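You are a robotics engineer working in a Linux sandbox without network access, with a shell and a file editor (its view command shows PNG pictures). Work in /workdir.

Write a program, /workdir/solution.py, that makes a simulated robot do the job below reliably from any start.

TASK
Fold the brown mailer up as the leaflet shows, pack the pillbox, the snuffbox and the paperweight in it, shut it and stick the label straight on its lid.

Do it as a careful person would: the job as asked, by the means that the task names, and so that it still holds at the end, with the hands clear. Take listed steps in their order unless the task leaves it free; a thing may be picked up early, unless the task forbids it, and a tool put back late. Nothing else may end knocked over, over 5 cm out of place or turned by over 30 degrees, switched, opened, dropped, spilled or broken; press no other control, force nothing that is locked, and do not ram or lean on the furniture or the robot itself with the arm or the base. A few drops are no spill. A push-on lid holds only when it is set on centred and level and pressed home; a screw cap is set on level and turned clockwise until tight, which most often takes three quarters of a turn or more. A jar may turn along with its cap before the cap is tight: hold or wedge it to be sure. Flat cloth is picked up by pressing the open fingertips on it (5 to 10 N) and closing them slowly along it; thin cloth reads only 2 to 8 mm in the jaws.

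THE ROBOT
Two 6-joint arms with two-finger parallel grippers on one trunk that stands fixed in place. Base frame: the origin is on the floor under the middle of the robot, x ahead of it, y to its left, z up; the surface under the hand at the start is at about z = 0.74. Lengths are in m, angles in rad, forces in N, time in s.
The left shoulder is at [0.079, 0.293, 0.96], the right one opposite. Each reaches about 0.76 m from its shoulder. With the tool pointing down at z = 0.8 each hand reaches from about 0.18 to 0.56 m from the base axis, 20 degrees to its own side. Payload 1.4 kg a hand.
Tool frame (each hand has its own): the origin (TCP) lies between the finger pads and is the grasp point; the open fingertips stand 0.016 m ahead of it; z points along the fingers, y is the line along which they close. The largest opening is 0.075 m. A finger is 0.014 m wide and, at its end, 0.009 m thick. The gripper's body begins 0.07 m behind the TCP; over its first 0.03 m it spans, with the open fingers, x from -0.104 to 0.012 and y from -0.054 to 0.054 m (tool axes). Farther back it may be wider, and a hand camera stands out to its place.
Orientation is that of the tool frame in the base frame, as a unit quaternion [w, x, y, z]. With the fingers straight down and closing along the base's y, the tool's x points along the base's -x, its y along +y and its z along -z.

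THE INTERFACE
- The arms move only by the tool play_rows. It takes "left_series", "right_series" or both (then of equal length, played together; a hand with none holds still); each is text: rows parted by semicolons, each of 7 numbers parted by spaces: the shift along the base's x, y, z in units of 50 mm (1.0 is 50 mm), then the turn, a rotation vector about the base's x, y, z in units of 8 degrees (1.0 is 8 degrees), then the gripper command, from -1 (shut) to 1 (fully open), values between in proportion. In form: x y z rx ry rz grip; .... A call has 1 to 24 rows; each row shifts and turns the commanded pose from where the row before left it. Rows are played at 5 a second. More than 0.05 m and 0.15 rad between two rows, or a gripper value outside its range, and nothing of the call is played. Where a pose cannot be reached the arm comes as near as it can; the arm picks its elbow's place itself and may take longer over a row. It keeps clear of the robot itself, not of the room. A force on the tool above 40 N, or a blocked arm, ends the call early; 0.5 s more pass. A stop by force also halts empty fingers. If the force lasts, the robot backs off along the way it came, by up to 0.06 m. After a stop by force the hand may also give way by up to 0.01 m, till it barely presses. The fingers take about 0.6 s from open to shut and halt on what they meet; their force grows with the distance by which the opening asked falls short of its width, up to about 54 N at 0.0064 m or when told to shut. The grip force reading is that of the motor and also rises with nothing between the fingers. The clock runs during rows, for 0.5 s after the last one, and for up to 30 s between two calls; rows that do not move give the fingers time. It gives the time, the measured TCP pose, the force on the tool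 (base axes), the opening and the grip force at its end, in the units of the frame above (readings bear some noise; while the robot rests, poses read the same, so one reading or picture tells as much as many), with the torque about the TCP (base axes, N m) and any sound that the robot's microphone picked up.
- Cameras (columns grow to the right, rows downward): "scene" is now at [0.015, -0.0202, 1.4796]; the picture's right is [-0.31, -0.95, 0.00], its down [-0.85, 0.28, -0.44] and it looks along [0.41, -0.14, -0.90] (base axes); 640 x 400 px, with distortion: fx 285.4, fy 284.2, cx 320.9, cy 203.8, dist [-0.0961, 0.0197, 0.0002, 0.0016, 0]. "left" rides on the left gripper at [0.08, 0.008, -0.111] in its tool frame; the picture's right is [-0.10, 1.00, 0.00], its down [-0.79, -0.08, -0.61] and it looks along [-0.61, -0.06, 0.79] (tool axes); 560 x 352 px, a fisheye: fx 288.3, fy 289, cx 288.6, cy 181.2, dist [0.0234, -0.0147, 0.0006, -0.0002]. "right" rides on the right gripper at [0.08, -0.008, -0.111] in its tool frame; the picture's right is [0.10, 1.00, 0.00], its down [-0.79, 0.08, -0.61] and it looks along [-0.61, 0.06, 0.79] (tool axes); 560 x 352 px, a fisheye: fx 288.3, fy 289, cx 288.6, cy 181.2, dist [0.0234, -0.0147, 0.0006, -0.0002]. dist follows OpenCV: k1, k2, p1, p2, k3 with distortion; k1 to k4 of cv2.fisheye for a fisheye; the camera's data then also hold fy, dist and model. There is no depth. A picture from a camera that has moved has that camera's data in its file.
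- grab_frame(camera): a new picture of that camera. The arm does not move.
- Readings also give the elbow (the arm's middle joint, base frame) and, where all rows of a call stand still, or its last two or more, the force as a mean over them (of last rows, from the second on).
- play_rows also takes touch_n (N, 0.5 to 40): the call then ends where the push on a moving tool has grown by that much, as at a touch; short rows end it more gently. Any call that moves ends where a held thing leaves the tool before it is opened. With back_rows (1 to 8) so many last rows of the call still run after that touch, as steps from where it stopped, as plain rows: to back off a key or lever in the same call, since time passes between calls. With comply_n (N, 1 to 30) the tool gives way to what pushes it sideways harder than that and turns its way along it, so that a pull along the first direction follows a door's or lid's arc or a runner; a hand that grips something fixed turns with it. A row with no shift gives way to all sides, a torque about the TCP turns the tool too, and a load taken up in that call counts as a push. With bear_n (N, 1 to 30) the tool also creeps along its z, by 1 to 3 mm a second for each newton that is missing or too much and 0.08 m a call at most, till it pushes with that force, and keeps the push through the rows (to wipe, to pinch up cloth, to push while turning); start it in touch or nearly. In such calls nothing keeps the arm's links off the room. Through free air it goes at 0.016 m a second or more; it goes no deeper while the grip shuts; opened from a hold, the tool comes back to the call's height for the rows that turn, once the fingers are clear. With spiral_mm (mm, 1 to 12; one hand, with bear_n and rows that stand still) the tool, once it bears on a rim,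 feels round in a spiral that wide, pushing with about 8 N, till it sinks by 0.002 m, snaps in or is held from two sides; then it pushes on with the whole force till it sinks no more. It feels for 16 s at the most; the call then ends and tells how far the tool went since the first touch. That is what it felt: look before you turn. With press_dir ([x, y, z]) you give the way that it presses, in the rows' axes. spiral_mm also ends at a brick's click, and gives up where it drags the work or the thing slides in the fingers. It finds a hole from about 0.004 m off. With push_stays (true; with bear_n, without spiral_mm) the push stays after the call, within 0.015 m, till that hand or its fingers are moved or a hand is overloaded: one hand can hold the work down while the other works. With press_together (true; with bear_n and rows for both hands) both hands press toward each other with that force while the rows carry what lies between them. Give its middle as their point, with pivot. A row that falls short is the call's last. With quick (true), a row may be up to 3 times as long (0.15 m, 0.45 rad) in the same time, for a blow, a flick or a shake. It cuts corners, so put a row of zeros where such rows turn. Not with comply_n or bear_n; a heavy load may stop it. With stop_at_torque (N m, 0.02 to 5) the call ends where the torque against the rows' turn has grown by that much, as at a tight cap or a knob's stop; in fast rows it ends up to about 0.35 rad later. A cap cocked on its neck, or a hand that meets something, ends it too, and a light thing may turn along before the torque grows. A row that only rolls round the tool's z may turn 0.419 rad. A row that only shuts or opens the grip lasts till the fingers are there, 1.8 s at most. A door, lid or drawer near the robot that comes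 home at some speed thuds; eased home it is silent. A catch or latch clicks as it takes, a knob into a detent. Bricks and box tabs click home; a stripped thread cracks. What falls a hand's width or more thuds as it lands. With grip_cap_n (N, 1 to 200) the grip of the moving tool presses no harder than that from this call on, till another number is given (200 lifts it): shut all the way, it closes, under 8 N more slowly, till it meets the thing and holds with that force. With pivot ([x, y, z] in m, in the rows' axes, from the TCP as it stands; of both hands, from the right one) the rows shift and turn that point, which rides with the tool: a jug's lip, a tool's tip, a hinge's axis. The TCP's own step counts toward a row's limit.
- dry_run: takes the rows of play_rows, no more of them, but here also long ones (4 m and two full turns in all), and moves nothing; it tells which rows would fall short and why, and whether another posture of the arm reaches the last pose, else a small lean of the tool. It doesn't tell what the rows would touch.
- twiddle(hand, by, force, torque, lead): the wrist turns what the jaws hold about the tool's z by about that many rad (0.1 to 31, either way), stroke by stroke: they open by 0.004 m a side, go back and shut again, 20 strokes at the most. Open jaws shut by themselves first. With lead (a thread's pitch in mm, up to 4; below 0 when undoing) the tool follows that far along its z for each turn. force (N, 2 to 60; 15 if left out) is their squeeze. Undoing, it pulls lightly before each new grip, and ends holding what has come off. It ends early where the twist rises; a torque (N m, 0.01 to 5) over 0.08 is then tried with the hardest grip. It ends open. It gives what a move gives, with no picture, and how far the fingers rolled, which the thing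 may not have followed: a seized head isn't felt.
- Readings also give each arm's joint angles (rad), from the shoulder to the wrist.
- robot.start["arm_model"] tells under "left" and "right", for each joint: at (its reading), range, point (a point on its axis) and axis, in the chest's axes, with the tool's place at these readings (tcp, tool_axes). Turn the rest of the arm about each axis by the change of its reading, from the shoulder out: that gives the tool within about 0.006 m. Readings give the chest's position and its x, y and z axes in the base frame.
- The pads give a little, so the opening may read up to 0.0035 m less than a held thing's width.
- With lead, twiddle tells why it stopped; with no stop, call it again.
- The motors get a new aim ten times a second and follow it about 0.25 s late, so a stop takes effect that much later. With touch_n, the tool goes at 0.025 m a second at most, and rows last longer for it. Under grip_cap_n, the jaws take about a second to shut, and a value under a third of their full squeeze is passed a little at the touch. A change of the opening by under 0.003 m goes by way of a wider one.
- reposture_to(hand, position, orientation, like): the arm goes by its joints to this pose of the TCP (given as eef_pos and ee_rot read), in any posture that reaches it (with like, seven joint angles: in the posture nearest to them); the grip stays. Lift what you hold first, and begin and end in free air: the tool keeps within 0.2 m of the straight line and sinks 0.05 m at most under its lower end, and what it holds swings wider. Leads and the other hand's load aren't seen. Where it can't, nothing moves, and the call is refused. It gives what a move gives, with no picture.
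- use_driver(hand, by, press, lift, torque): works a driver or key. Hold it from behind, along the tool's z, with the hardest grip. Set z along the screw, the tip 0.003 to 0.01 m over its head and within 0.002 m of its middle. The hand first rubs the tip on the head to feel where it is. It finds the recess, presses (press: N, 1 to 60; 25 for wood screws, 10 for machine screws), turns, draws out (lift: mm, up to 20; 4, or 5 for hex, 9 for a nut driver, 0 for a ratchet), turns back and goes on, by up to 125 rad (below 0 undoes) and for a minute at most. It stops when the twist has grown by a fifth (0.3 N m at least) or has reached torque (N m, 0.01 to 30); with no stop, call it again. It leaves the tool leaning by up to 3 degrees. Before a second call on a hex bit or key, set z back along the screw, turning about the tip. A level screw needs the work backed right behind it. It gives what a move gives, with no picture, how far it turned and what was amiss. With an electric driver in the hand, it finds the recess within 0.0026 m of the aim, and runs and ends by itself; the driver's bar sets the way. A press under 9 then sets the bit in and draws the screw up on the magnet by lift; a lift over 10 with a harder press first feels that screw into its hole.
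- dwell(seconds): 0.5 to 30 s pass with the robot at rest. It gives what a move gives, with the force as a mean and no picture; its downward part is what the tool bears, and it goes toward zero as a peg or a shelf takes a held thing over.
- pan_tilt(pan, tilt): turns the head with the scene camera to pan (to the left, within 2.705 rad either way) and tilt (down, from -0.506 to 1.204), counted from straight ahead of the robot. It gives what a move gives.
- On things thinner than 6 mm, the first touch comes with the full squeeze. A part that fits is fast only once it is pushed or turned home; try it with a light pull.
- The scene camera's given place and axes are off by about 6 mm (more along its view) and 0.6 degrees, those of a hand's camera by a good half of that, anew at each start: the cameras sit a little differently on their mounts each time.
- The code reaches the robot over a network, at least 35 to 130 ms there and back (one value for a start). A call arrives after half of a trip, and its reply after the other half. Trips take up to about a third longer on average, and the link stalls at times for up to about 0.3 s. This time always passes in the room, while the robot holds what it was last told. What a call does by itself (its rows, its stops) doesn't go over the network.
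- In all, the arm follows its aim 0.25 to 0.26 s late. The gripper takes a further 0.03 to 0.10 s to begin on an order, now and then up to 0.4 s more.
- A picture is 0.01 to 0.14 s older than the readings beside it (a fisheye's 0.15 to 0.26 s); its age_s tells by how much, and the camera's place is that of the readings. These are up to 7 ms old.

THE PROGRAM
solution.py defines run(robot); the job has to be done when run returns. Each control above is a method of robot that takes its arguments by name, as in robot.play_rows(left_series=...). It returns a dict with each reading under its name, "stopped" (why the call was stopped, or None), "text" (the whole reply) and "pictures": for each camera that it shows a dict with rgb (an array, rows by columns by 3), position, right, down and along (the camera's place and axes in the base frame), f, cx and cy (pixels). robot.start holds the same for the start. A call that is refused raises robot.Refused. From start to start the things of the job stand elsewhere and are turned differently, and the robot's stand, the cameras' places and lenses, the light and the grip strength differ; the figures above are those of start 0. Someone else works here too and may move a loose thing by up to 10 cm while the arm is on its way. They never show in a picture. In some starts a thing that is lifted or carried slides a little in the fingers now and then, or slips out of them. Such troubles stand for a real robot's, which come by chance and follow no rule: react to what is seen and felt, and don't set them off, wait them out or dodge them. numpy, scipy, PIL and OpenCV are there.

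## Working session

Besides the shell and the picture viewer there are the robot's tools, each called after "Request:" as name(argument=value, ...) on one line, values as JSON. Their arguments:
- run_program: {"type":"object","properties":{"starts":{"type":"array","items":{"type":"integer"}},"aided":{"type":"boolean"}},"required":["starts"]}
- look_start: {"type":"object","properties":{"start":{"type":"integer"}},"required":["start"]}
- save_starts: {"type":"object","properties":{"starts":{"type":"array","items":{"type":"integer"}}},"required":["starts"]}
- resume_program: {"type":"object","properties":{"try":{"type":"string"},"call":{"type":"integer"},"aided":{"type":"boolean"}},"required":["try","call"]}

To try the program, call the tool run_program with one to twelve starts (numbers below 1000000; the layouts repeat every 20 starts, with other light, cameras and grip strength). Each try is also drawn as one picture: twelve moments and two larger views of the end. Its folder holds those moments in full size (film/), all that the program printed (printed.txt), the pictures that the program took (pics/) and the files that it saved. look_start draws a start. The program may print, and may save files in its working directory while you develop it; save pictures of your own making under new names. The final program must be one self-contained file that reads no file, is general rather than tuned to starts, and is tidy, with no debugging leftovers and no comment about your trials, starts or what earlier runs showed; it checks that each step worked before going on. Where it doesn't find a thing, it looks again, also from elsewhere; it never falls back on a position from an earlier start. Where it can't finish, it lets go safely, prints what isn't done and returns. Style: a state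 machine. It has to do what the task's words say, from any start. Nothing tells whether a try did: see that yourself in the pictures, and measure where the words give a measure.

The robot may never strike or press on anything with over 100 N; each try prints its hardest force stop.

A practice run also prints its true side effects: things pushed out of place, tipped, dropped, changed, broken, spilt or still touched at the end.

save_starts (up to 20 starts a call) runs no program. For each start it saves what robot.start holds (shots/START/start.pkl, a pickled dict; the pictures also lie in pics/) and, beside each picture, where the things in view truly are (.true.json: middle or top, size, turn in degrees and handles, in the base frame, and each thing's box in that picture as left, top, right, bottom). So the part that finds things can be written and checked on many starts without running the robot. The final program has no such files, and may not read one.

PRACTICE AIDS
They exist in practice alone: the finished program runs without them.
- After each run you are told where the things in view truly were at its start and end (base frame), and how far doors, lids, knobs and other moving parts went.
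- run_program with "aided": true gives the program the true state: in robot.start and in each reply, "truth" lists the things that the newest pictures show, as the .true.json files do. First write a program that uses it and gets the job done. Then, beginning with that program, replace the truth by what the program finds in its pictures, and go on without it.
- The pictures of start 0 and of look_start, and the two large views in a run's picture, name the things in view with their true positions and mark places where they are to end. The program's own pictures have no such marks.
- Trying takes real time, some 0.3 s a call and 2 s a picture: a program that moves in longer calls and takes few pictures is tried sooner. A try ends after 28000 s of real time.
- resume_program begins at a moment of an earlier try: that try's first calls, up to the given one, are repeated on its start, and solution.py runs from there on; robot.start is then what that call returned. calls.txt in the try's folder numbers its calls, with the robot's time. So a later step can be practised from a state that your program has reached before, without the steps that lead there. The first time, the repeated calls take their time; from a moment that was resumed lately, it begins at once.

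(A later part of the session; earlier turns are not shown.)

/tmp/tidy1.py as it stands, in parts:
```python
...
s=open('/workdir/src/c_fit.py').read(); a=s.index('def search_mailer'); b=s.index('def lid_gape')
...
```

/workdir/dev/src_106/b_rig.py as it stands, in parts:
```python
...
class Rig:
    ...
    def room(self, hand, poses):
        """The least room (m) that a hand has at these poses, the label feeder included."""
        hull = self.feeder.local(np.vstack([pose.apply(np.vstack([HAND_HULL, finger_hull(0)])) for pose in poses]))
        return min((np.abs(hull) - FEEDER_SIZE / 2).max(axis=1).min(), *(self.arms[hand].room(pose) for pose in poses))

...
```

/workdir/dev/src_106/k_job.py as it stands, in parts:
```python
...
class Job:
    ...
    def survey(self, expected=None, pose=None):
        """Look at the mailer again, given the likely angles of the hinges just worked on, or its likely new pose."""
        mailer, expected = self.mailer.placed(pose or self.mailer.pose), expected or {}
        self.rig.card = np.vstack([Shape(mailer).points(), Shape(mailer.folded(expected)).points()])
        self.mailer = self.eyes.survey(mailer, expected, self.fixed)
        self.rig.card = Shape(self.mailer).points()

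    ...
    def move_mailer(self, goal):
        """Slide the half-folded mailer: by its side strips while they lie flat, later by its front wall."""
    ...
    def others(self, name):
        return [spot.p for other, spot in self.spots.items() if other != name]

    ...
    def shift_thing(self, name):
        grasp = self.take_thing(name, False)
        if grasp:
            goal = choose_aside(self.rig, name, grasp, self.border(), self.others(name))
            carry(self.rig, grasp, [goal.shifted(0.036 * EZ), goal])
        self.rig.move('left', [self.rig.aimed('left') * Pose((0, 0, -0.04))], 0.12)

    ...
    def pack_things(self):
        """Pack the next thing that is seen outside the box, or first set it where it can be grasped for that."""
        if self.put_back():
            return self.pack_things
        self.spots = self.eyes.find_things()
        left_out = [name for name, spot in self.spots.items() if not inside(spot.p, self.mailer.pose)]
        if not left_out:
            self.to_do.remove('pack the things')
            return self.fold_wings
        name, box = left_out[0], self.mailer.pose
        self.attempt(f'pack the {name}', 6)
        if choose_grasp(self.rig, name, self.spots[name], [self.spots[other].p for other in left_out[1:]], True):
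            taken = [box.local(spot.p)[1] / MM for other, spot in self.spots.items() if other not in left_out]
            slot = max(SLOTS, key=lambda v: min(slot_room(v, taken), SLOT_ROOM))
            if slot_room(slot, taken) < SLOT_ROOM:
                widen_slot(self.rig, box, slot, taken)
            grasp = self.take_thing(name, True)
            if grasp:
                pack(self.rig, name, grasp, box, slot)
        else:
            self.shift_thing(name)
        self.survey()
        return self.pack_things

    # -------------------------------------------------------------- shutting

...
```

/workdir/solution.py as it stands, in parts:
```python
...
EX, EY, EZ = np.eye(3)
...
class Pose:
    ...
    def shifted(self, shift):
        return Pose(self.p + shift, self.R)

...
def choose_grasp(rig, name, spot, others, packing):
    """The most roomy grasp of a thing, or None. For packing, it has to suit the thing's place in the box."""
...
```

```bash
cd /workdir; sed -n 1,63p src/k_job.py; sed -n 123,185p src/k_job.py; grep -n "def choose_grasp" -B45 -A45 src/i_things.py
```

```text
# -------------------------------------------------------- the state machine

FOLDING_X, BOXING_X = 0.30, 0.412
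SHUTTING_SITE, LABELLING_SITE = Pose.level(0.392, 0, 0), Pose.level(0.415, 0, 30)
FEEDER_REACH = 0.315
STRIP = ('outer', 'top', 'inner')
SHUT = {'front': 89, 'back': 91, 'lid': 90, 'tuck': 88}
LOCKED_SIDE = {'outer': 90, 'top': 84, 'inner': 96, 'front ear': 90, 'back ear': 90}


class Job:
    """Each state checks its goal against the latest survey, acts if it isn't met, and names the next state."""

    def __init__(self, robot):
        self.rig = Rig(robot)
        self.eyes = Eyes(self.rig)
        self.attempts = Counter()
        self.to_do = ['fold the mailer', 'pack the things', 'shut the mailer', 'stick the label']
        self.mailer, self.label, self.hold, self.middle = None, None, None, 0.0
        self.spots, self.locked, self.fixed = {}, set(), {}

    def run(self):
        state = self.find_blank
        while state:
            state = self.step(state)

    def step(self, state):
        """Run one state. If an arm couldn't make its move, the state begins again after a new look."""
        try:
            return state()
        except (OutOfReach, self.rig.robot.Refused) as trouble:
            self.attempt(f'go on: {trouble}'.split('[')[0], 3)
            let_go(self.rig)
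            if self.label:
                self.survey()
            return state

    def attempt(self, what, most):
        """Count one more try at something, and give up after the most that it may take."""
        self.attempts[what] += 1
        if self.attempts[what] > most:
            raise Failure(f'could not {what}')

    def survey(self, expected=None, pose=None):
        """Look at the mailer again, given the likely angles of the hinges just worked on, or its likely new pose."""
        mailer, expected = self.mailer.placed(pose or self.mailer.pose), expected or {}
        self.rig.card = np.vstack([Shape(mailer).points(), Shape(mailer.folded(expected)).points()])
        self.mailer = self.eyes.survey(mailer, expected, self.fixed)
        self.rig.card = Shape(self.mailer).points()

    def site(self, x, yaw=0):
        return Pose.level(x, self.middle, yaw)

    def border(self):
        """The y beyond which the mailer is not worked on."""
        return max(self.middle, self.mailer.pose.p[1] - 0.01)

    def stands_at(self, goal, along=0.012, across=0.02, turned=4):
        step = goal.step_to(self.mailer.pose)
        return abs(step[0]) < along and abs(step[1]) < across and abs(np.degrees(step[5])) < turned

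    def others(self, name):
        return [spot.p for other, spot in self.spots.items() if other != name]

    def take_thing(self, name, packing):
        """Pick a thing up after a close look at it, and tell how it is held."""
        others = self.others(name)
        for _ in range(3):
            grasp = choose_grasp(self.rig, name, self.spots[name], others, packing)
            if grasp is None:
                return None
            before, spot = self.spots[name], self.eyes.look_closely(name, self.spots[name], grasp)
            if spot is None:
                return None
            self.spots[name] = spot
            if np.linalg.norm(spot.p - before.p) < 0.008:
                grasp = choose_grasp(self.rig, name, spot, others, packing) if name == 'snuffbox' else grasp
                return grasp if grasp and pick(self.rig, spot.p, grasp) else None
        return None

    def shift_thing(self, name):
        grasp = self.take_thing(name, False)
        if grasp:
            goal = choose_aside(self.rig, name, grasp, self.border(), self.others(name))
            carry(self.rig, grasp, [goal.shifted(0.036 * EZ), goal])
        self.rig.move('left', [self.rig.aimed('left') * Pose((0, 0, -0.04))], 0.12)

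    def centre_blank(self):
        if self.stands_at(self.site(FOLDING_X + 0.004)):
            return self.lift_back_wall
        self.attempt('slide the blank into place', 5)
        drag_blank(self.rig, self.mailer.pose, self.site(FOLDING_X + 0.002), FLAT_HOLDS)
        self.survey(pose=self.site(FOLDING_X))
        return self.centre_blank

    # --------------------------------------------------------------- folding

    def lift_back_wall(self):
        if self.mailer['back'] > 16 or self.mailer['back'] > 8 and self.mailer['lid'] > 15:
            return self.raise_back_wall
        self.attempt('lift the back wall', 6)
        lift_back(self.rig, self.mailer)
        self.survey({'back': 26, 'lid': 0, 'left wing': 0, 'right wing': 0})
        return self.centre_blank if self.mailer['back'] < 4 else self.lift_back_wall

    def raise_back_wall(self):
        if self.mailer['back'] > (83 if self.attempts['raise the back wall'] < 3 else 74):
            return self.make_room
        if not self.put_back(FOLDING_X + 0.004):
            self.attempt('raise the back wall', 4)
            press_back(self.rig, self.mailer)
            self.survey({'back': 85, 'lid': 0, 'tuck': 0, 'left back ear': -20, 'right back ear': -20})
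        return self.raise_back_wall

    def make_room(self):
        """Move the mailer away from the robot, so that a hand fits in front of it."""
        if self.stands_at(self.site(BOXING_X + 0.003), 0.012, 0.025, 6):
            return self.lift_front_wall
        self.move_mailer(self.site(BOXING_X + 0.004))
        return self.make_room

    def lift_front_wall(self):
        if self.mailer['front'] > 36:
            return self.raise_front_wall
1-
2-
3-# ---------------------------------------------------------- things to pack
4-
5-Thing = namedtuple('Thing', 'width length u lean')
6-THINGS = {'pillbox': Thing(40, 40, 8, 35), 'paperweight': Thing(38, 38, 8, 35), 'snuffbox': Thing(34, 50, -12, 29)}
7-SLOTS, SLOT_ROOM = (-43, 43, 0), 47
8-GRASP_HEIGHT, SPARE_OPENING, GOOD_ROOM = 11 * MM, 26 * MM, 22 * MM
9-ASIDE_SPOTS = [(x, y) for y in (0.325, 0.395) for x in (0.47, 0.395, 0.545, 0.43, 0.51)]
10-ASIDE_SPOTS += [(0.32, 0.4), (0.28, 0.42), (0.42, 0.46), (0.34, 0.46)]
11-
12-Grasp = namedtuple('Grasp', 'yaw lean width')
13-
14-
15-def inside(spot, box):
16-    u, v, _ = box.local(spot) / MM
17-    return abs(u) < 42 and abs(v) < 82
18-
19-
20-def in_the_way(spot, middle):
21-    """Whether a thing stands where the left hand works on a mailer that lies at this y."""
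22-    return spot[1] - middle < (0.375 if spot[0] < 0.37 else 0.305)
23-
24-
25-def grasp_pose(spot, grasp):
26-    """The tip pose that has a thing standing on this spot between the left hand's pads."""
27-    return Pose(spot + GRASP_HEIGHT * EZ, attitude(grasp.yaw, grasp.lean, grasp.yaw + 180)) * Pose((0, 0, 6 * MM))
28-
29-
30-def clearance(pose, gap, spots):
31-    """How far the hand stays from things standing on these spots."""
32-    points = pose.apply(np.vstack([finger_hull(gap), HAND_HULL]))
33-    beside = [np.linalg.norm((points - spot)[:, :2], axis=1) - 0.028 for spot in spots]
34-    above = [points[:, 2] - spot[2] - 0.026 for spot in spots]
35-    return np.maximum(beside, above).min(initial=1.0)
36-
37-
38-def grasp_room(rig, spot, grasp, others):
39-    """How much room a grasp leaves; of those that leave enough, the more usual one counts for more."""
40-    pose = grasp_pose(spot, grasp)
41-    poses, gap = [pose, pose.shifted(0.036 * EZ)], grasp.width + SPARE_OPENING
42-    rooms = rig.room('left', poses), 1.5 * clearance(pose, gap, others), 4 * rig.card_room(poses, gap) - 0.016
43-    return min(*rooms, GOOD_ROOM) - 0.00003 * abs(grasp.yaw + 15) - 0.00004 * abs(grasp.lean - 30)
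44-
45-
46:def choose_grasp(rig, name, spot, others, packing):
47-    """The most roomy grasp of a thing, or None. For packing, it has to suit the thing's place in the box."""
48-    thing = THINGS[name]
49-    if thing.width == thing.length:
50-        ways = [(yaw, thing.width) for yaw in range(-105, 61, 15)]
51-    else:
52-        ways = [(wrap(spot.yaw + yaw), thing.width) for yaw in (90, 270)]
53-        ways += [(wrap(spot.yaw + yaw), thing.length) for yaw in (0, 180) if not packing]
54-    leans = [thing.lean] if packing else [30, 15, 0, -15, 38, 45]
55-    grasps = [Grasp(yaw, lean, width * MM) for yaw, width in ways for lean in leans]
56-    room, grasp = max((grasp_room(rig, spot.p, grasp, others) - 0.2 * (grasp.width - thing.width * MM), grasp)
57-                      for grasp in grasps)
58-    return grasp if room > (0.008 if packing else -0.015) else None
59-
60-
61-def choose_aside(rig, name, grasp, middle, others):
62-    """Where to set a thing down so that it is out of the way and stands as packing needs it."""
63-    thing, best = THINGS[name], (-np.inf, None)
64-    if thing.width == thing.length:
65-        yaws = -15, -50, -90, 20, 60
66-    else:
67-        yaws = (-15, -40, 10) if grasp.width < 0.04 else (-90, -70, 60)
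68-    for rank, (x, y) in enumerate(ASIDE_SPOTS):
69-        spot = np.array([x, middle + y, TABLE_Z])
70-        if best[0] > GOOD_ROOM - 0.001 * rank:
71-            break
72-        for yaw in yaws if all(np.linalg.norm(spot - other) > 0.068 for other in others) else ():
73-            room = grasp_room(rig, spot, grasp._replace(yaw=yaw), others) - 0.001 * rank
74-            if room > best[0]:
75-                best = room, grasp_pose(spot, grasp._replace(yaw=yaw))
76-    return best[1]
77-
78-
79-def pick(rig, spot, grasp):
80-    """Grasp a thing from just above it and lift it a little. Tells whether it is in the hand."""
81-    pose = grasp_pose(spot, grasp)
82-    above = Leg(pose.shifted(0.035 * EZ), min(grasp.width + SPARE_OPENING, OPENING))
83-    if rig.move('left', [above, pose], 0.07):
84-        rig.grip('left', 0)
85-        lifted = holds(rig, grasp) and rig.move('left', [pose.shifted(0.036 * EZ)], 0.06, carrying=True)
86-        if lifted and holds(rig, grasp):
87-            return True
88-    rig.grip('left', above.gap)
89-    rig.move('left', [above])
90-    return False
91-
```

```bash
cd /workdir; grep -n "def drag_box" -A32 src/*.py; grep -n "def card_room" -A12 src/b_rig.py
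python3 - <<'E'
p='src/k_job.py'; s=open(p).read()
old="""        else:
            self.shift_thing(name)
        self.survey()
        return self.pack_things
"""
new="""        else:
            self.draw_away_from(name)
            self.shift_thing(name)
        self.survey()
        return self.pack_things

    def draw_away_from(self, name):
        \"\"\"Slide the box aside if a thing lies so close beside it that no grasp has room.\"\"\"
        spot, box = self.spots[name], self.mailer.pose
        across = spot.p[1] - box.p[1]
        if 0.09 < abs(across) < 0.2 and not choose_grasp(self.rig, name, spot, self.others(name), False):
            self.move_mailer(box.shifted(-0.065 * np.sign(across) * EY))
"""
assert s.count(old)==1
open(p,'w').write(s.replace(old,new))
E
python3 dev/build.py; awk 'length>120' solution.py | wc -l; python3 /tmp/unused.py; diff solution.py dev/solution_104.py
```

```text
src/h_lid.py:15:def drag_box(rig, box, goal):
src/h_lid.py-16-    """Pinch the folded box by its front wall and slide it to the goal."""
src/h_lid.py-17-    point, att, step = np.array([-WALL_U - 2, 10, 30]), (90, 0, 30), box.step_to(goal)
src/h_lid.py-18-    first, last, above = Side(box, 'right'), Side(goal, 'right'), np.array([0, 28, 50])
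src/h_lid.py-19-    rig.approach('right', first.pose(point + 2 * above, att), 0.04, [first.pose(point, att)])
src/h_lid.py-20-    rig.grip('right', 0)
src/h_lid.py-21-    way = [Side(box.nudged(step * share), 'right').pose(point, att) for share in np.linspace(0, 1, 5)[1:]]
src/h_lid.py-22-    rig.move('right', way, 0.06, 20)
src/h_lid.py-23-    rig.move('right', [last.leg(point, att, gap=20), last.leg(point + 1.5 * above, att)])
src/h_lid.py-24-
src/h_lid.py-25-
src/h_lid.py-26-def block_box(rig, side):
src/h_lid.py-27-    """Stand a fingertip against the front end of a side wall, so that the box cannot turn that way."""
src/h_lid.py-28-    att = (0, -20, 35)
src/h_lid.py-29-    point = np.array([-36, OUTER_V + CARD / 2 + side.reach(att, -EY) - 1, 28])
src/h_lid.py-30-    legs = [side.pose(point + 12 * EY, att), side.pose(point, att)]
src/h_lid.py-31-    rig.approach(side.hand, side.pose(point + (0, 50, 60), att), 0, legs)
src/h_lid.py-32-
src/h_lid.py-33-
src/h_lid.py-34-def unblock_box(rig, side):
src/h_lid.py-35-    rig.play({side.hand: let_up(rig, side.hand, side.vector((0, 60, 50)) * MM)})
src/h_lid.py-36-
src/h_lid.py-37-
src/h_lid.py-38-def fold_wing(rig, side, back):
src/h_lid.py-39-    """Pinch a wing of the upright lid and turn it far in, so that it springs back to square."""
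src/h_lid.py-40-    wall = Flap((WALL_U, WING_V, CARD / 2), EX, 108)
src/h_lid.py-41-    wing, lean = Flap(wall.point(back), EY, 27, -EX), 48
src/h_lid.py-42-
src/h_lid.py-43-    def leg(angle, gap=0, drawn=0):
src/h_lid.py-44-        pose = side.pose(wing.point(angle), tilted(90 - angle, lean)) * Pose((0, 0, -drawn * MM))
src/h_lid.py-45-        return Leg(pose, gap * MM, np.r_[0, 0, 0, 0.15 * side.sign * EZ * (angle > 100)])
src/h_lid.py-46-
src/h_lid.py-47-    start = leg(0, 36, 50)
67:    def card_room(self, poses, gap):
68-        """How near a hand comes to the mailer at these poses."""
69-        return hand_distances(poses, gap, self.card).min()
70-
71-    def line(self, hand, legs, speed=0.08, spin=35.0, after=None, least=1):
72-        """Rows along straight legs, each a Pose or a Leg."""
73-        arm, last, rows = self.arms[hand], after or self.row[hand], []
74-        here = arm.true_pose(last.joints)
75-        for leg in legs:
76-            goal, gap, push = leg if isinstance(leg, Leg) else Leg(leg)
77-            goal = goal or here
78-            gap = last.gap if gap is None else gap
79-            push = last.push if push is None else np.asarray(push, float)
0
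unused __getitem__
unused __mul__
nodoc __init__
nodoc __init__
nodoc __init__
nodoc leg
nodoc __init__
nodoc find_blank
nodoc centre_blank
nodoc lift_back_wall
nodoc lift_front_wall
nodoc fold_tuck
nodoc turn_box
nodoc take_label
nodoc stick_label
1543c1543
< TUCK_BENT, TUCK_CLEAR, TUCK_WEDGED, GRIP_DEPTH, WEDGE_GRIP = 35, 96, 113, 24, 20
---
> TUCK_BENT, TUCK_WEDGED, GRIP_DEPTH, WEDGE_GRIP = 35, 113, 24, 20
1662,1663c1662,1663
<     first = leg(-0.15 * (mailer['lid'] > 25), 38, 7, 0, 0)
<     last = leg(1, 31, 2, np.interp(lid, (6, 12), (6.4, 7.5)), slope)
---
>     first, last = leg(-0.15 * (mailer['lid'] > 25), 38, 7, 0, 0), leg(1, 31, 2, 7.5, slope)
>     last = last._replace(gap=last.gap + np.interp(lid, (6, 12), (3, 0.5)) * MM)
1695c1695
<         rig.move('right', [leg(angle, np.interp(bend, (121, 140), (1, 0.55)), more) for angle in angles], 0.05)
---
>         rig.move('right', [leg(angle, np.interp(bend, (123, 140), (1, 0.5)), more) for angle in angles], 0.05)
1717c1717
< def close_lid(rig, mailer, glance):
---
> def close_lid(rig, mailer, locate):
1720,1721c1720
<     `glance` finds the mailer, given its last pose and, for any pose, the angles that the hinges then seem to have.
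<     The lid is pressed home only if the tuck is seen to be bent far enough to pass behind the front wall.
---
>     `locate` finds the box, given its last pose and, for any pose, the angles that the hinges then seem to have.
1726,1729d1724
<     def locate(box):
<         seen = glance(box, angles)
<         return seen.pose if seen and seen['tuck'] > TUCK_CLEAR else None
< 
1736,1738c1731,1733
<     box = half_shut and locate(mailer.pose)
<     box = box and lower_lid(rig, box, wedge, 69, 64) and locate(box)
<     if box:
---
>     box = half_shut and locate(mailer.pose, angles)
>     if box and lower_lid(rig, box, wedge, 69, 64):
>         box = locate(box, angles) or box
2132d2126
< SLIPPED_TUCKS = (45, 65, 85)
2183c2177
<         """The mailer by the head and the left hand while the right hand is at work on its lid, or None.
---
>         """The mailer's pose by the head and the left hand while the right hand is at work on it, or None.
2187,2191d2180
<         def fitted(guess):
<             fit = Fit(views, guess)
<             fit.refine((8, 5, 3, 3), [0.3 if name in fixed else 8 if name in in_work else 2 for name in NAMES])
<             return fit
< 
2193,2197c2182,2189
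<         views, in_work = [self.rig.look('scene'), self.rig.look('left', steady=True)], expected(mailer.pose)
<         poses = [mailer.pose * Pose(slid * MM * EX) for slid in (0, -12, 12, -24, 24)]
<         held = max((fitted(Mailer(pose, mailer.angles | expected(pose) | fixed)) for pose in poses), key=Fit.total)
<         best = max([held, *(fitted(held.mailer.folded({'tuck': tuck})) for tuck in SLIPPED_TUCKS)], key=Fit.total)
<         return best.mailer if best.total() > WELL_SEEN else None
---
>         views, fits = [self.rig.look('scene'), self.rig.look('left', steady=True)], []
>         for slid in (0, -12, 12, -24, 24):
>             pose = mailer.pose * Pose(slid * MM * EX)
>             angles = expected(pose)
>             fits.append(Fit(views, Mailer(pose, mailer.angles | angles | fixed)))
>             fits[-1].refine((8, 5, 3, 3), [0.3 if name in fixed else 8 if name in angles else 2 for name in NAMES])
>         fit = max(fits, key=Fit.total)
>         return fit.mailer.pose if fit.total() > WELL_SEEN else None
2544d2535
<             self.draw_away_from(name)
2548,2554d2538
< 
<     def draw_away_from(self, name):
<         """Slide the box aside if a thing lies so close beside it that no grasp has room."""
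<         spot, box = self.spots[name], self.mailer.pose
<         across = spot.p[1] - box.p[1]
<         if 0.09 < abs(across) < 0.2 and not choose_grasp(self.rig, name, spot, self.others(name), False):
<             self.move_mailer(box.shifted(-0.065 * np.sign(across) * EY))
```

```bash
cd /workdir; cp solution.py dev/solution_107.py; cp -r src dev/src_107
```

```text
(no output)
```

Request:
run_program(starts=[1007,1044,1045,1046,1047,1048,1049,1050,1051,1052,1053,1054])

```text
start 1007: the program ran to its end; ended at 1066 s after 503 calls; force stops 1, the hardest at 40 N; side effects: none; picture: runs/107_start1007/film.png
truly, at the start (base frame, m): brown mailer middle [0.3, -0.03, 0.741], turned -94.0 degrees; pillbox middle [0.383, 0.213, 0.751], turned -12.0 degrees; brown mailer inside top [0.304, -0.03, 0.743], turned -94.0 degrees; snuffbox middle [0.431, 0.354, 0.751], turned -105.0 degrees; paperweight middle [0.268, 0.238, 0.751], turned 43.0 degrees; label middle [0.389, -0.351, 0.815], turned -97.0 degrees; brown mailer left inner wall middle [0.313, 0.157, 0.741], turned to -0.0 degrees (shut 90.0, open 0.0); brown mailer right outer wall middle [0.29, -0.155, 0.741], turned to -0.0 degrees (shut 90.0, open 0.0); brown mailer right back ear middle [0.368, -0.152, 0.741], turned to 0.0 degrees (shut 90.0, open 0.0); brown mailer back wall middle [0.379, -0.035, 0.741], turned to -0.0 degrees (shut 90.0, open 0.0); brown mailer right wall top middle [0.288, -0.186, 0.741], turned to -0.0 degrees (shut 90.0, open 0.0); brown mailer left wall top middle [0.311, 0.127, 0.741], turned to -0.0 degrees (shut 90.0, open 0.0); brown mailer right front ear middle [0.214, -0.141, 0.741], turned to -0.0 degrees (shut 90.0, open 0.0);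 brown mailer right inner wall middle [0.286, -0.216, 0.741], turned to 0.0 degrees (shut 90.0, open 0.0); brown mailer left outer wall middle [0.309, 0.096, 0.741], turned to -0.0 degrees (shut 90.0, open 0.0); brown mailer front wall middle [0.221, -0.024, 0.741], turned to 0.0 degrees (shut 90.0, open 0.0)
truly, at the end (base frame, m): label middle [0.445, -0.029, 0.796], turned -61.0 degrees; label feeder middle [0.434, -0.356, 0.777], turned -97.0 degrees; brown mailer left wall top middle [0.384, 0.076, 0.797], turned to 81.4 degrees (shut 90.0, open 0.0); brown mailer left outer wall middle [0.382, 0.079, 0.769], turned to 89.5 degrees (shut 90.0, open 0.0); brown mailer left inner wall middle [0.386, 0.073, 0.771], turned to 97.8 degrees (shut 90.0, open 0.0); brown mailer left lid wing middle [0.388, 0.07, 0.774], turned to 88.9 degrees (shut 90.0, open 0.0); brown mailer right wall top middle [0.479, -0.089, 0.797], turned to 84.9 degrees (shut 90.0, open 0.0); brown mailer right outer wall middle [0.48, -0.092, 0.769], turned to 89.5 degrees (shut 90.0, open 0.0); brown mailer right inner wall middle [0.477, -0.086, 0.77], turned to 94.3 degrees (shut 90.0, open 0.0)
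truly, parts that move: brown mailer left inner wall turns from 90 (shut) to 0 (open) degrees: -0 at the start, -0.3 to 110.8 on the way, 97.8 at the end; brown mailer right outer wall turns from 90 (shut) to 0 (open) degrees: -0 at the start, -0 to 90.6 on the way, 89.5 at the end; brown mailer right back ear turns from 90 (shut) to 0 (open) degrees: 0 at the start, -44.7 to 149.3 on the way, 89.4 at the end; brown mailer back wall turns from 90 (shut) to 0 (open) degrees: -0 at the start, -0 to 151.4 on the way, 91.4 at the end; brown mailer right wall top turns from 90 (shut) to 0 (open) degrees: -0 at the start, -0.4 to 99.4 on the way, 84.9 at the end; brown mailer left wall top turns from 90 (shut) to 0 (open) degrees: -0 at the start, -0.9 to 99.5 on the way, 81.4 at the end; brown mailer right front ear turns from 90 (shut) to 0 (open) degrees: -0 at the start, -24.1 to 152 on the way, 89.4 at the end; brown mailer right inner wall turns from 90 (shut) to 0 (open) degrees: 0 at the start, 0 to 108 on the way, 94.3 at the end
The mailer is folded, packed, shut and labelled.

start 1044: the program ran to its end; ended at 1208 s after 586 calls; force stops 1, the hardest at 40 N; side effects: none; picture: runs/107_start1044/film.png
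truly, at the start (base frame, m): brown mailer middle [0.245, -0.082, 0.741], turned -72.0 degrees; pillbox middle [0.333, 0.146, 0.751], turned 63.0 degrees; brown mailer inside top [0.249, -0.081, 0.743], turned -72.0 degrees; snuffbox middle [0.218, 0.257, 0.751], turned -94.0 degrees; paperweight middle [0.431, 0.085, 0.751], turned 139.0 degrees; label middle [0.445, -0.456, 0.815], turned -68.0 degrees; brown mailer left back ear middle [0.283, 0.054, 0.741], turned to 0.0 degrees (shut 90.0, open 0.0); brown mailer left outer wall middle [0.207, 0.038, 0.741], turned to -0.0 degrees (shut 90.0, open 0.0); brown mailer left wall top middle [0.197, 0.067, 0.741], turned to -0.0 degrees (shut 90.0, open 0.0); brown mailer left inner wall middle [0.188, 0.096, 0.741], turned to -0.0 degrees (shut 90.0, open 0.0); brown mailer left lid wing middle [0.362, 0.068, 0.741], turned to 0.0 degrees (shut 90.0, open 0.0); brown mailer right outer wall middle [0.284, -0.202, 0.741], turned to -0.0 degrees (shut 90.0, open 0.0); brown mailer back wall middle [0.321, -0.058, 0.741], turned to -0.0 degrees (shut 90.0, open 0.0); brown mailer right back ear middle [0.355, -0.17, 0.741], turned to 0.0 degrees (shut 90.0, open 0.0); brown mailer left front ear middle [0.136, 0.006, 0.741], turned to -0.0 degrees (shut 90.0, open 0.0); brown mailer right wall top middle [0.293, -0.231, 0.741], turned to -0.0 degrees (shut 90.0, open 0.0)
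truly, at the end (base frame, m): label middle [0.437, -0.029, 0.798], turned -62.0 degrees; label feeder middle [0.487, -0.438, 0.777], turned -68.0 degrees; brown mailer left wall top middle [0.378, 0.076, 0.797], turned to 84.0 degrees (shut 90.0, open 0.0); brown mailer left outer wall middle [0.377, 0.079, 0.769], turned to 89.5 degrees (shut 90.0, open 0.0); brown mailer left inner wall middle [0.38, 0.073, 0.771], turned to 95.2 degrees (shut 90.0, open 0.0); brown mailer left lid wing middle [0.382, 0.069, 0.777], turned to 88.8 degrees (shut 90.0, open 0.0); brown mailer right wall top middle [0.468, -0.092, 0.797], turned to 85.2 degrees (shut 90.0, open 0.0); brown mailer right outer wall middle [0.47, -0.095, 0.769], turned to 89.5 degrees (shut 90.0, open 0.0); brown mailer right lid wing middle [0.464, -0.085, 0.777], turned to 88.8 degrees (shut 90.0, open 0.0); brown mailer right inner wall middle [0.466, -0.088, 0.77], turned to 94.0 degrees (shut 90.0, open 0.0)
truly, parts that move: brown mailer left back ear turns from 90 (shut) to 0 (open) degrees: 0 at the start, -43.2 to 150.5 on the way, 89.4 at the end; brown mailer left outer wall turns from 90 (shut) to 0 (open) degrees: -0 at the start, -0.1 to 90.5 on the way, 89.5 at the end; brown mailer left wall top turns from 90 (shut) to 0 (open) degrees: -0 at the start, -0.8 to 99 on the way, 84 at the end; brown mailer left inner wall turns from 90 (shut) to 0 (open) degrees: -0 at the start, -0 to 107.3 on the way, 95.2 at the end; brown mailer left lid wing turns from 90 (shut) to 0 (open) degrees: 0 at the start, 0 to 143.6 on the way, 88.8 at the end; brown mailer right outer wall turns from 90 (shut) to 0 (open) degrees: -0 at the start, -0 to 90.6 on the way, 89.5 at the end; brown mailer back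 wall turns from 90 (shut) to 0 (open) degrees: -0 at the start, -0 to 150.3 on the way, 91.4 at the end; brown mailer right back ear turns from 90 (shut) to 0 (open) degrees: 0 at the start, -41.2 to 144.2 on the way, 89.4 at the end
The mailer is folded, packed, shut and labelled.

start 1045: the program ran to its end; ended at 1048 s after 522 calls; force stops 1, the hardest at 40 N; side effects: none; picture: runs/107_start1045/film.png
truly, at the start (base frame, m): brown mailer middle [0.257, -0.151, 0.741], turned -115.0 degrees; pillbox middle [0.526, 0.141, 0.751], turned 35.0 degrees; brown mailer inside top [0.26, -0.153, 0.743], turned -115.0 degrees; snuffbox middle [0.26, 0.148, 0.751], turned 128.0 degrees; paperweight middle [0.482, 0.062, 0.751], turned 169.0 degrees; label middle [0.345, -0.448, 0.815], turned -75.0 degrees; brown mailer lid middle [0.399, -0.217, 0.741], turned to -0.0 degrees (shut 90.0, open 0.0); brown mailer back wall middle [0.329, -0.184, 0.741], turned to -0.0 degrees (shut 90.0, open 0.0); brown mailer right lid wing middle [0.354, -0.314, 0.741], turned to 0.0 degrees (shut 90.0, open 0.0); brown mailer right back ear middle [0.278, -0.29, 0.741], turned to 0.0 degrees (shut 90.0, open 0.0); brown mailer tuck flap middle [0.466, -0.248, 0.741], turned to -0.0 degrees (shut 90.0, open 0.0); brown mailer left lid wing middle [0.444, -0.12, 0.741], turned to 0.0 degrees (shut 90.0, open 0.0); brown mailer left back ear middle [0.377, -0.077, 0.741], turned to 0.0 degrees (shut 90.0, open 0.0); brown mailer right outer wall middle [0.204, -0.265, 0.741], turned to -0.0 degrees (shut 90.0, open 0.0); label feeder middle [0.389, -0.436, 0.777], turned -75.0 degrees; brown mailer right wall top middle [0.191, -0.293, 0.741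], turned to -0.0 degrees (shut 90.0, open 0.0)
truly, at the end (base frame, m): label middle [0.437, -0.032, 0.796], turned -61.0 degrees; label feeder middle [0.389, -0.436, 0.777], turned -75.0 degrees; brown mailer left wall top middle [0.377, 0.072, 0.797], turned to 83.1 degrees (shut 90.0, open 0.0); brown mailer left outer wall middle [0.375, 0.075, 0.769], turned to 89.5 degrees (shut 90.0, open 0.0); brown mailer left inner wall middle [0.379, 0.069, 0.771], turned to 96.1 degrees (shut 90.0, open 0.0); brown mailer left lid wing middle [0.381, 0.066, 0.774], turned to 88.9 degrees (shut 90.0, open 0.0); brown mailer right wall top middle [0.469, -0.094, 0.797], turned to 86.4 degrees (shut 90.0, open 0.0); brown mailer right outer wall middle [0.471, -0.097, 0.769], turned to 89.5 degrees (shut 90.0, open 0.0); brown mailer right inner wall middle [0.467, -0.091, 0.77], turned to 92.8 degrees (shut 90.0, open 0.0)
truly, parts that move: brown mailer lid turns from 90 (shut) to 0 (open) degrees: -0 at the start, -1.8 to 91.6 on the way, 91.2 at the end; brown mailer back wall turns from 90 (shut) to 0 (open) degrees: -0 at the start, -0 to 149.3 on the way, 91.4 at the end; brown mailer right lid wing turns from 90 (shut) to 0 (open) degrees: 0 at the start, -0.4 to 142.5 on the way, 88.9 at the end; brown mailer right back ear turns from 90 (shut) to 0 (open) degrees: 0 at the start, -36.7 to 148 on the way, 89.4 at the end; brown mailer tuck flap turns from 90 (shut) to 0 (open) degrees: -0 at the start, -15.6 to 134.9 on the way, 88.3 at the end; brown mailer left lid wing turns from 90 (shut) to 0 (open) degrees: 0 at the start, 0 to 142.9 on the way, 88.9 at the end; brown mailer left back ear turns from 90 (shut) to 0 (open) degrees: 0 at the start, -39.3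 to 150.6 on the way, 89.5 at the end; brown mailer right outer wall turns from 90 (shut) to 0 (open) degrees: -0 at the start, -0 to 90.6 on the way, 89.5 at the end
The mailer is folded, packed, shut and labelled.

start 1046: the program ran to its end; ended at 1008 s after 492 calls; force stops 1, the hardest at 40 N; side effects: none; picture: runs/107_start1046/film.png
truly, at the start (base frame, m): brown mailer middle [0.295, -0.026, 0.741], turned -86.0 degrees; pillbox middle [0.462, 0.172, 0.751], turned 75.0 degrees; brown mailer inside top [0.299, -0.026, 0.743], turned -86.0 degrees; snuffbox middle [0.511, 0.357, 0.751], turned -85.0 degrees; paperweight middle [0.416, 0.352, 0.751], turned -119.0 degrees; label middle [0.375, -0.325, 0.815], turned -112.0 degrees; brown mailer front wall middle [0.217, -0.031, 0.741], turned to 0.0 degrees (shut 90.0, open 0.0); brown mailer back wall middle [0.374, -0.021, 0.741], turned to -0.0 degrees (shut 90.0, open 0.0); brown mailer right outer wall middle [0.304, -0.152, 0.741], turned to -0.0 degrees (shut 90.0, open 0.0); brown mailer right front ear middle [0.226, -0.148, 0.741], turned to -0.0 degrees (shut 90.0, open 0.0); brown mailer left front ear middle [0.21, 0.086, 0.741], turned to -0.0 degrees (shut 90.0, open 0.0); brown mailer left outer wall middle [0.287, 0.1, 0.741], turned to -0.0 degrees (shut 90.0, open 0.0); brown mailer right back ear middle [0.381, -0.138, 0.741], turned to 0.0 degrees (shut 90.0, open 0.0); brown mailer right wall top middle [0.306, -0.183, 0.741], turned to -0.0 degrees (shut 90.0, open 0.0); brown mailer left back ear middle [0.365, 0.096, 0.741], turned to 0.0 degrees (shut 90.0, open 0.0); brown mailer left wall top middle [0.285, 0.13, 0.741], turned to -0.0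 degrees (shut 90.0, open 0.0)
truly, at the end (base frame, m): label middle [0.433, -0.024, 0.796], turned -61.0 degrees; label feeder middle [0.417, -0.342, 0.777], turned -112.0 degrees; brown mailer left wall top middle [0.374, 0.081, 0.797], turned to 82.5 degrees (shut 90.0, open 0.0); brown mailer left outer wall middle [0.373, 0.084, 0.769], turned to 89.5 degrees (shut 90.0, open 0.0); brown mailer left inner wall middle [0.376, 0.078, 0.771], turned to 96.6 degrees (shut 90.0, open 0.0); brown mailer left lid wing middle [0.379, 0.075, 0.774], turned to 88.9 degrees (shut 90.0, open 0.0); brown mailer right wall top middle [0.467, -0.085, 0.797], turned to 80.6 degrees (shut 90.0, open 0.0); brown mailer right outer wall middle [0.468, -0.088, 0.769], turned to 89.6 degrees (shut 90.0, open 0.0); brown mailer right inner wall middle [0.465, -0.082, 0.771], turned to 98.5 degrees (shut 90.0, open 0.0)
truly, parts that move: brown mailer front wall turns from 90 (shut) to 0 (open) degrees: 0 at the start, 0 to 146.5 on the way, 89 at the end; brown mailer back wall turns from 90 (shut) to 0 (open) degrees: -0 at the start, -0 to 147.4 on the way, 91.4 at the end; brown mailer right outer wall turns from 90 (shut) to 0 (open) degrees: -0 at the start, -0 to 90.5 on the way, 89.6 at the end; brown mailer right front ear turns from 90 (shut) to 0 (open) degrees: -0 at the start, -23.1 to 144.3 on the way, 89.4 at the end; brown mailer left front ear turns from 90 (shut) to 0 (open) degrees: -0 at the start, -23.1 to 148.1 on the way, 89.4 at the end; brown mailer left outer wall turns from 90 (shut) to 0 (open) degrees: -0 at the start, -0.1 to 90.5 on the way, 89.5 at the end; brown mailer right back ear turns from 90 (shut) to 0 (open) degrees: 0 at the start,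 -30.7 to 148.1 on the way, 89.4 at the end; brown mailer right wall top turns from 90 (shut) to 0 (open) degrees: -0 at the start, -0.5 to 97.4 on the way, 80.6 at the end
The mailer is folded, packed, shut and labelled.

start 1047: the program ran to its end; ended at 1048 s after 519 calls; force stops 1, the hardest at 40 N; side effects: none; picture: runs/107_start1047/film.png
truly, at the start (base frame, m): brown mailer middle [0.3, -0.03, 0.741], turned -94.0 degrees; pillbox middle [0.383, 0.213, 0.751], turned -12.0 degrees; brown mailer inside top [0.304, -0.03, 0.743], turned -94.0 degrees; snuffbox middle [0.431, 0.354, 0.751], turned -105.0 degrees; paperweight middle [0.268, 0.238, 0.751], turned 43.0 degrees; label middle [0.389, -0.351, 0.815], turned -97.0 degrees; brown mailer left inner wall middle [0.313, 0.157, 0.741], turned to -0.0 degrees (shut 90.0, open 0.0); brown mailer left wall top middle [0.311, 0.127, 0.741], turned to -0.0 degrees (shut 90.0, open 0.0); brown mailer front wall middle [0.221, -0.024, 0.741], turned to 0.0 degrees (shut 90.0, open 0.0); brown mailer right outer wall middle [0.29, -0.155, 0.741], turned to -0.0 degrees (shut 90.0, open 0.0); brown mailer left outer wall middle [0.309, 0.096, 0.741], turned to -0.0 degrees (shut 90.0, open 0.0); brown mailer right front ear middle [0.214, -0.141, 0.741], turned to -0.0 degrees (shut 90.0, open 0.0); brown mailer left back ear middle [0.386, 0.082, 0.741], turned to 0.0 degrees (shut 90.0, open 0.0); brown mailer back wall middle [0.379, -0.035, 0.741], turned to -0.0 degrees (shut 90.0, open 0.0); brown mailer right wall top middle [0.288, -0.186, 0.741], turned to -0.0 degrees (shut 90.0, open 0.0); brown mailer right back ear middle [0.368, -0.152, 0.741], turned to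 0.0 degrees (shut 90.0, open 0.0)
truly, at the end (base frame, m): label middle [0.425, -0.023, 0.796], turned -62.0 degrees; label feeder middle [0.434, -0.356, 0.777], turned -97.0 degrees; brown mailer left wall top middle [0.363, 0.081, 0.797], turned to 79.3 degrees (shut 90.0, open 0.0); brown mailer left outer wall middle [0.361, 0.084, 0.769], turned to 89.6 degrees (shut 90.0, open 0.0); brown mailer left inner wall middle [0.365, 0.078, 0.771], turned to 99.9 degrees (shut 90.0, open 0.0); brown mailer left lid wing middle [0.368, 0.075, 0.774], turned to 88.9 degrees (shut 90.0, open 0.0); brown mailer right wall top middle [0.456, -0.085, 0.797], turned to 85.3 degrees (shut 90.0, open 0.0); brown mailer right outer wall middle [0.458, -0.088, 0.769], turned to 89.5 degrees (shut 90.0, open 0.0); brown mailer right inner wall middle [0.454, -0.082, 0.77], turned to 93.9 degrees (shut 90.0, open 0.0)
truly, parts that move: brown mailer left inner wall turns from 90 (shut) to 0 (open) degrees: -0 at the start, -0 to 109 on the way, 99.9 at the end; brown mailer left wall top turns from 90 (shut) to 0 (open) degrees: -0 at the start, -0.8 to 99.1 on the way, 79.3 at the end; brown mailer front wall turns from 90 (shut) to 0 (open) degrees: 0 at the start, 0 to 146.2 on the way, 89.5 at the end; brown mailer right outer wall turns from 90 (shut) to 0 (open) degrees: -0 at the start, -0 to 90.6 on the way, 89.5 at the end; brown mailer left outer wall turns from 90 (shut) to 0 (open) degrees: -0 at the start, -0.1 to 90.6 on the way, 89.6 at the end; brown mailer right front ear turns from 90 (shut) to 0 (open) degrees: -0 at the start, -22.3 to 153.9 on the way, 89.4 at the end; brown mailer left back ear turns from 90 (shut) to 0 (open) degrees: 0 at the start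, -51.1 to 148.7 on the way, 89.5 at the end; brown mailer back wall turns from 90 (shut) to 0 (open) degrees: -0 at the start, -0 to 144.6 on the way, 90.4 at the end
The mailer is folded, packed, shut and labelled.

start 1048: the program ran to its end; ended at 1040 s after 517 calls; force stops 0; side effects: none; picture: runs/107_start1048/film.png
truly, at the start (base frame, m): brown mailer middle [0.278, -0.121, 0.741], turned -88.0 degrees; pillbox middle [0.503, 0.223, 0.751], turned 82.0 degrees; brown mailer inside top [0.282, -0.121, 0.743], turned -88.0 degrees; snuffbox middle [0.347, 0.216, 0.751], turned 85.0 degrees; paperweight middle [0.428, 0.123, 0.751], turned 178.0 degrees; label middle [0.48, -0.33, 0.815], turned -111.0 degrees; brown mailer back wall middle [0.357, -0.119, 0.741], turned to -0.0 degrees (shut 90.0, open 0.0); brown mailer front wall middle [0.199, -0.123, 0.741], turned to -0.0 degrees (shut 90.0, open 0.0); brown mailer right outer wall middle [0.282, -0.247, 0.741], turned to -0.0 degrees (shut 90.0, open 0.0); brown mailer right back ear middle [0.359, -0.236, 0.741], turned to 0.0 degrees (shut 90.0, open 0.0); brown mailer lid middle [0.435, -0.117, 0.741], turned to -0.0 degrees (shut 90.0, open 0.0); brown mailer left back ear middle [0.353, -0.002, 0.741], turned to 0.0 degrees (shut 90.0, open 0.0); brown mailer left outer wall middle [0.275, 0.005, 0.741], turned to -0.0 degrees (shut 90.0, open 0.0); brown mailer right front ear middle [0.204, -0.24, 0.741], turned to -0.0 degrees (shut 90.0, open 0.0); brown mailer right wall top middle [0.282, -0.278, 0.741], turned to 0.0 degrees (shut 90.0, open 0.0); brown mailer right lid wing middle [0.438, -0.223, 0.741], turned to 0.0 degrees (shut 90.0, open 0.0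)
truly, at the end (base frame, m): label middle [0.419, -0.019, 0.796], turned -60.0 degrees; label feeder middle [0.523, -0.346, 0.777], turned -111.0 degrees; brown mailer left wall top middle [0.361, 0.086, 0.797], turned to 82.7 degrees (shut 90.0, open 0.0); brown mailer left outer wall middle [0.359, 0.089, 0.769], turned to 89.5 degrees (shut 90.0, open 0.0); brown mailer left inner wall middle [0.363, 0.083, 0.771], turned to 96.5 degrees (shut 90.0, open 0.0); brown mailer left lid wing middle [0.365, 0.079, 0.774], turned to 88.9 degrees (shut 90.0, open 0.0); brown mailer right wall top middle [0.455, -0.08, 0.797], turned to 84.5 degrees (shut 90.0, open 0.0); brown mailer right outer wall middle [0.456, -0.083, 0.769], turned to 89.5 degrees (shut 90.0, open 0.0); brown mailer right inner wall middle [0.453, -0.076, 0.77], turned to 94.8 degrees (shut 90.0, open 0.0)
truly, parts that move: brown mailer back wall turns from 90 (shut) to 0 (open) degrees: -0 at the start, -0 to 148.4 on the way, 91.4 at the end; brown mailer front wall turns from 90 (shut) to 0 (open) degrees: -0 at the start, -0 to 147.7 on the way, 89 at the end; brown mailer right outer wall turns from 90 (shut) to 0 (open) degrees: -0 at the start, -0.1 to 90.5 on the way, 89.5 at the end; brown mailer right back ear turns from 90 (shut) to 0 (open) degrees: 0 at the start, -33.7 to 149.7 on the way, 89.4 at the end; brown mailer lid turns from 90 (shut) to 0 (open) degrees: -0 at the start, -1.8 to 92.3 on the way, 91.2 at the end; brown mailer left back ear turns from 90 (shut) to 0 (open) degrees: 0 at the start, -36 to 148.2 on the way, 89.5 at the end; brown mailer left outer wall turns from 90 (shut) to 0 (open) degrees: -0 at the start, -0.1 to 90.5 on the way, 89.5 at the end; brown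 mailer right front ear turns from 90 (shut) to 0 (open) degrees: -0 at the start, -26.4 to 146.2 on the way, 89.4 at the end
The mailer is folded, packed, shut and labelled.

start 1049: the program ran to its end; ended at 1082 s after 546 calls; force stops 3, the hardest at 40 N; side effects: none; picture: runs/107_start1049/film.png
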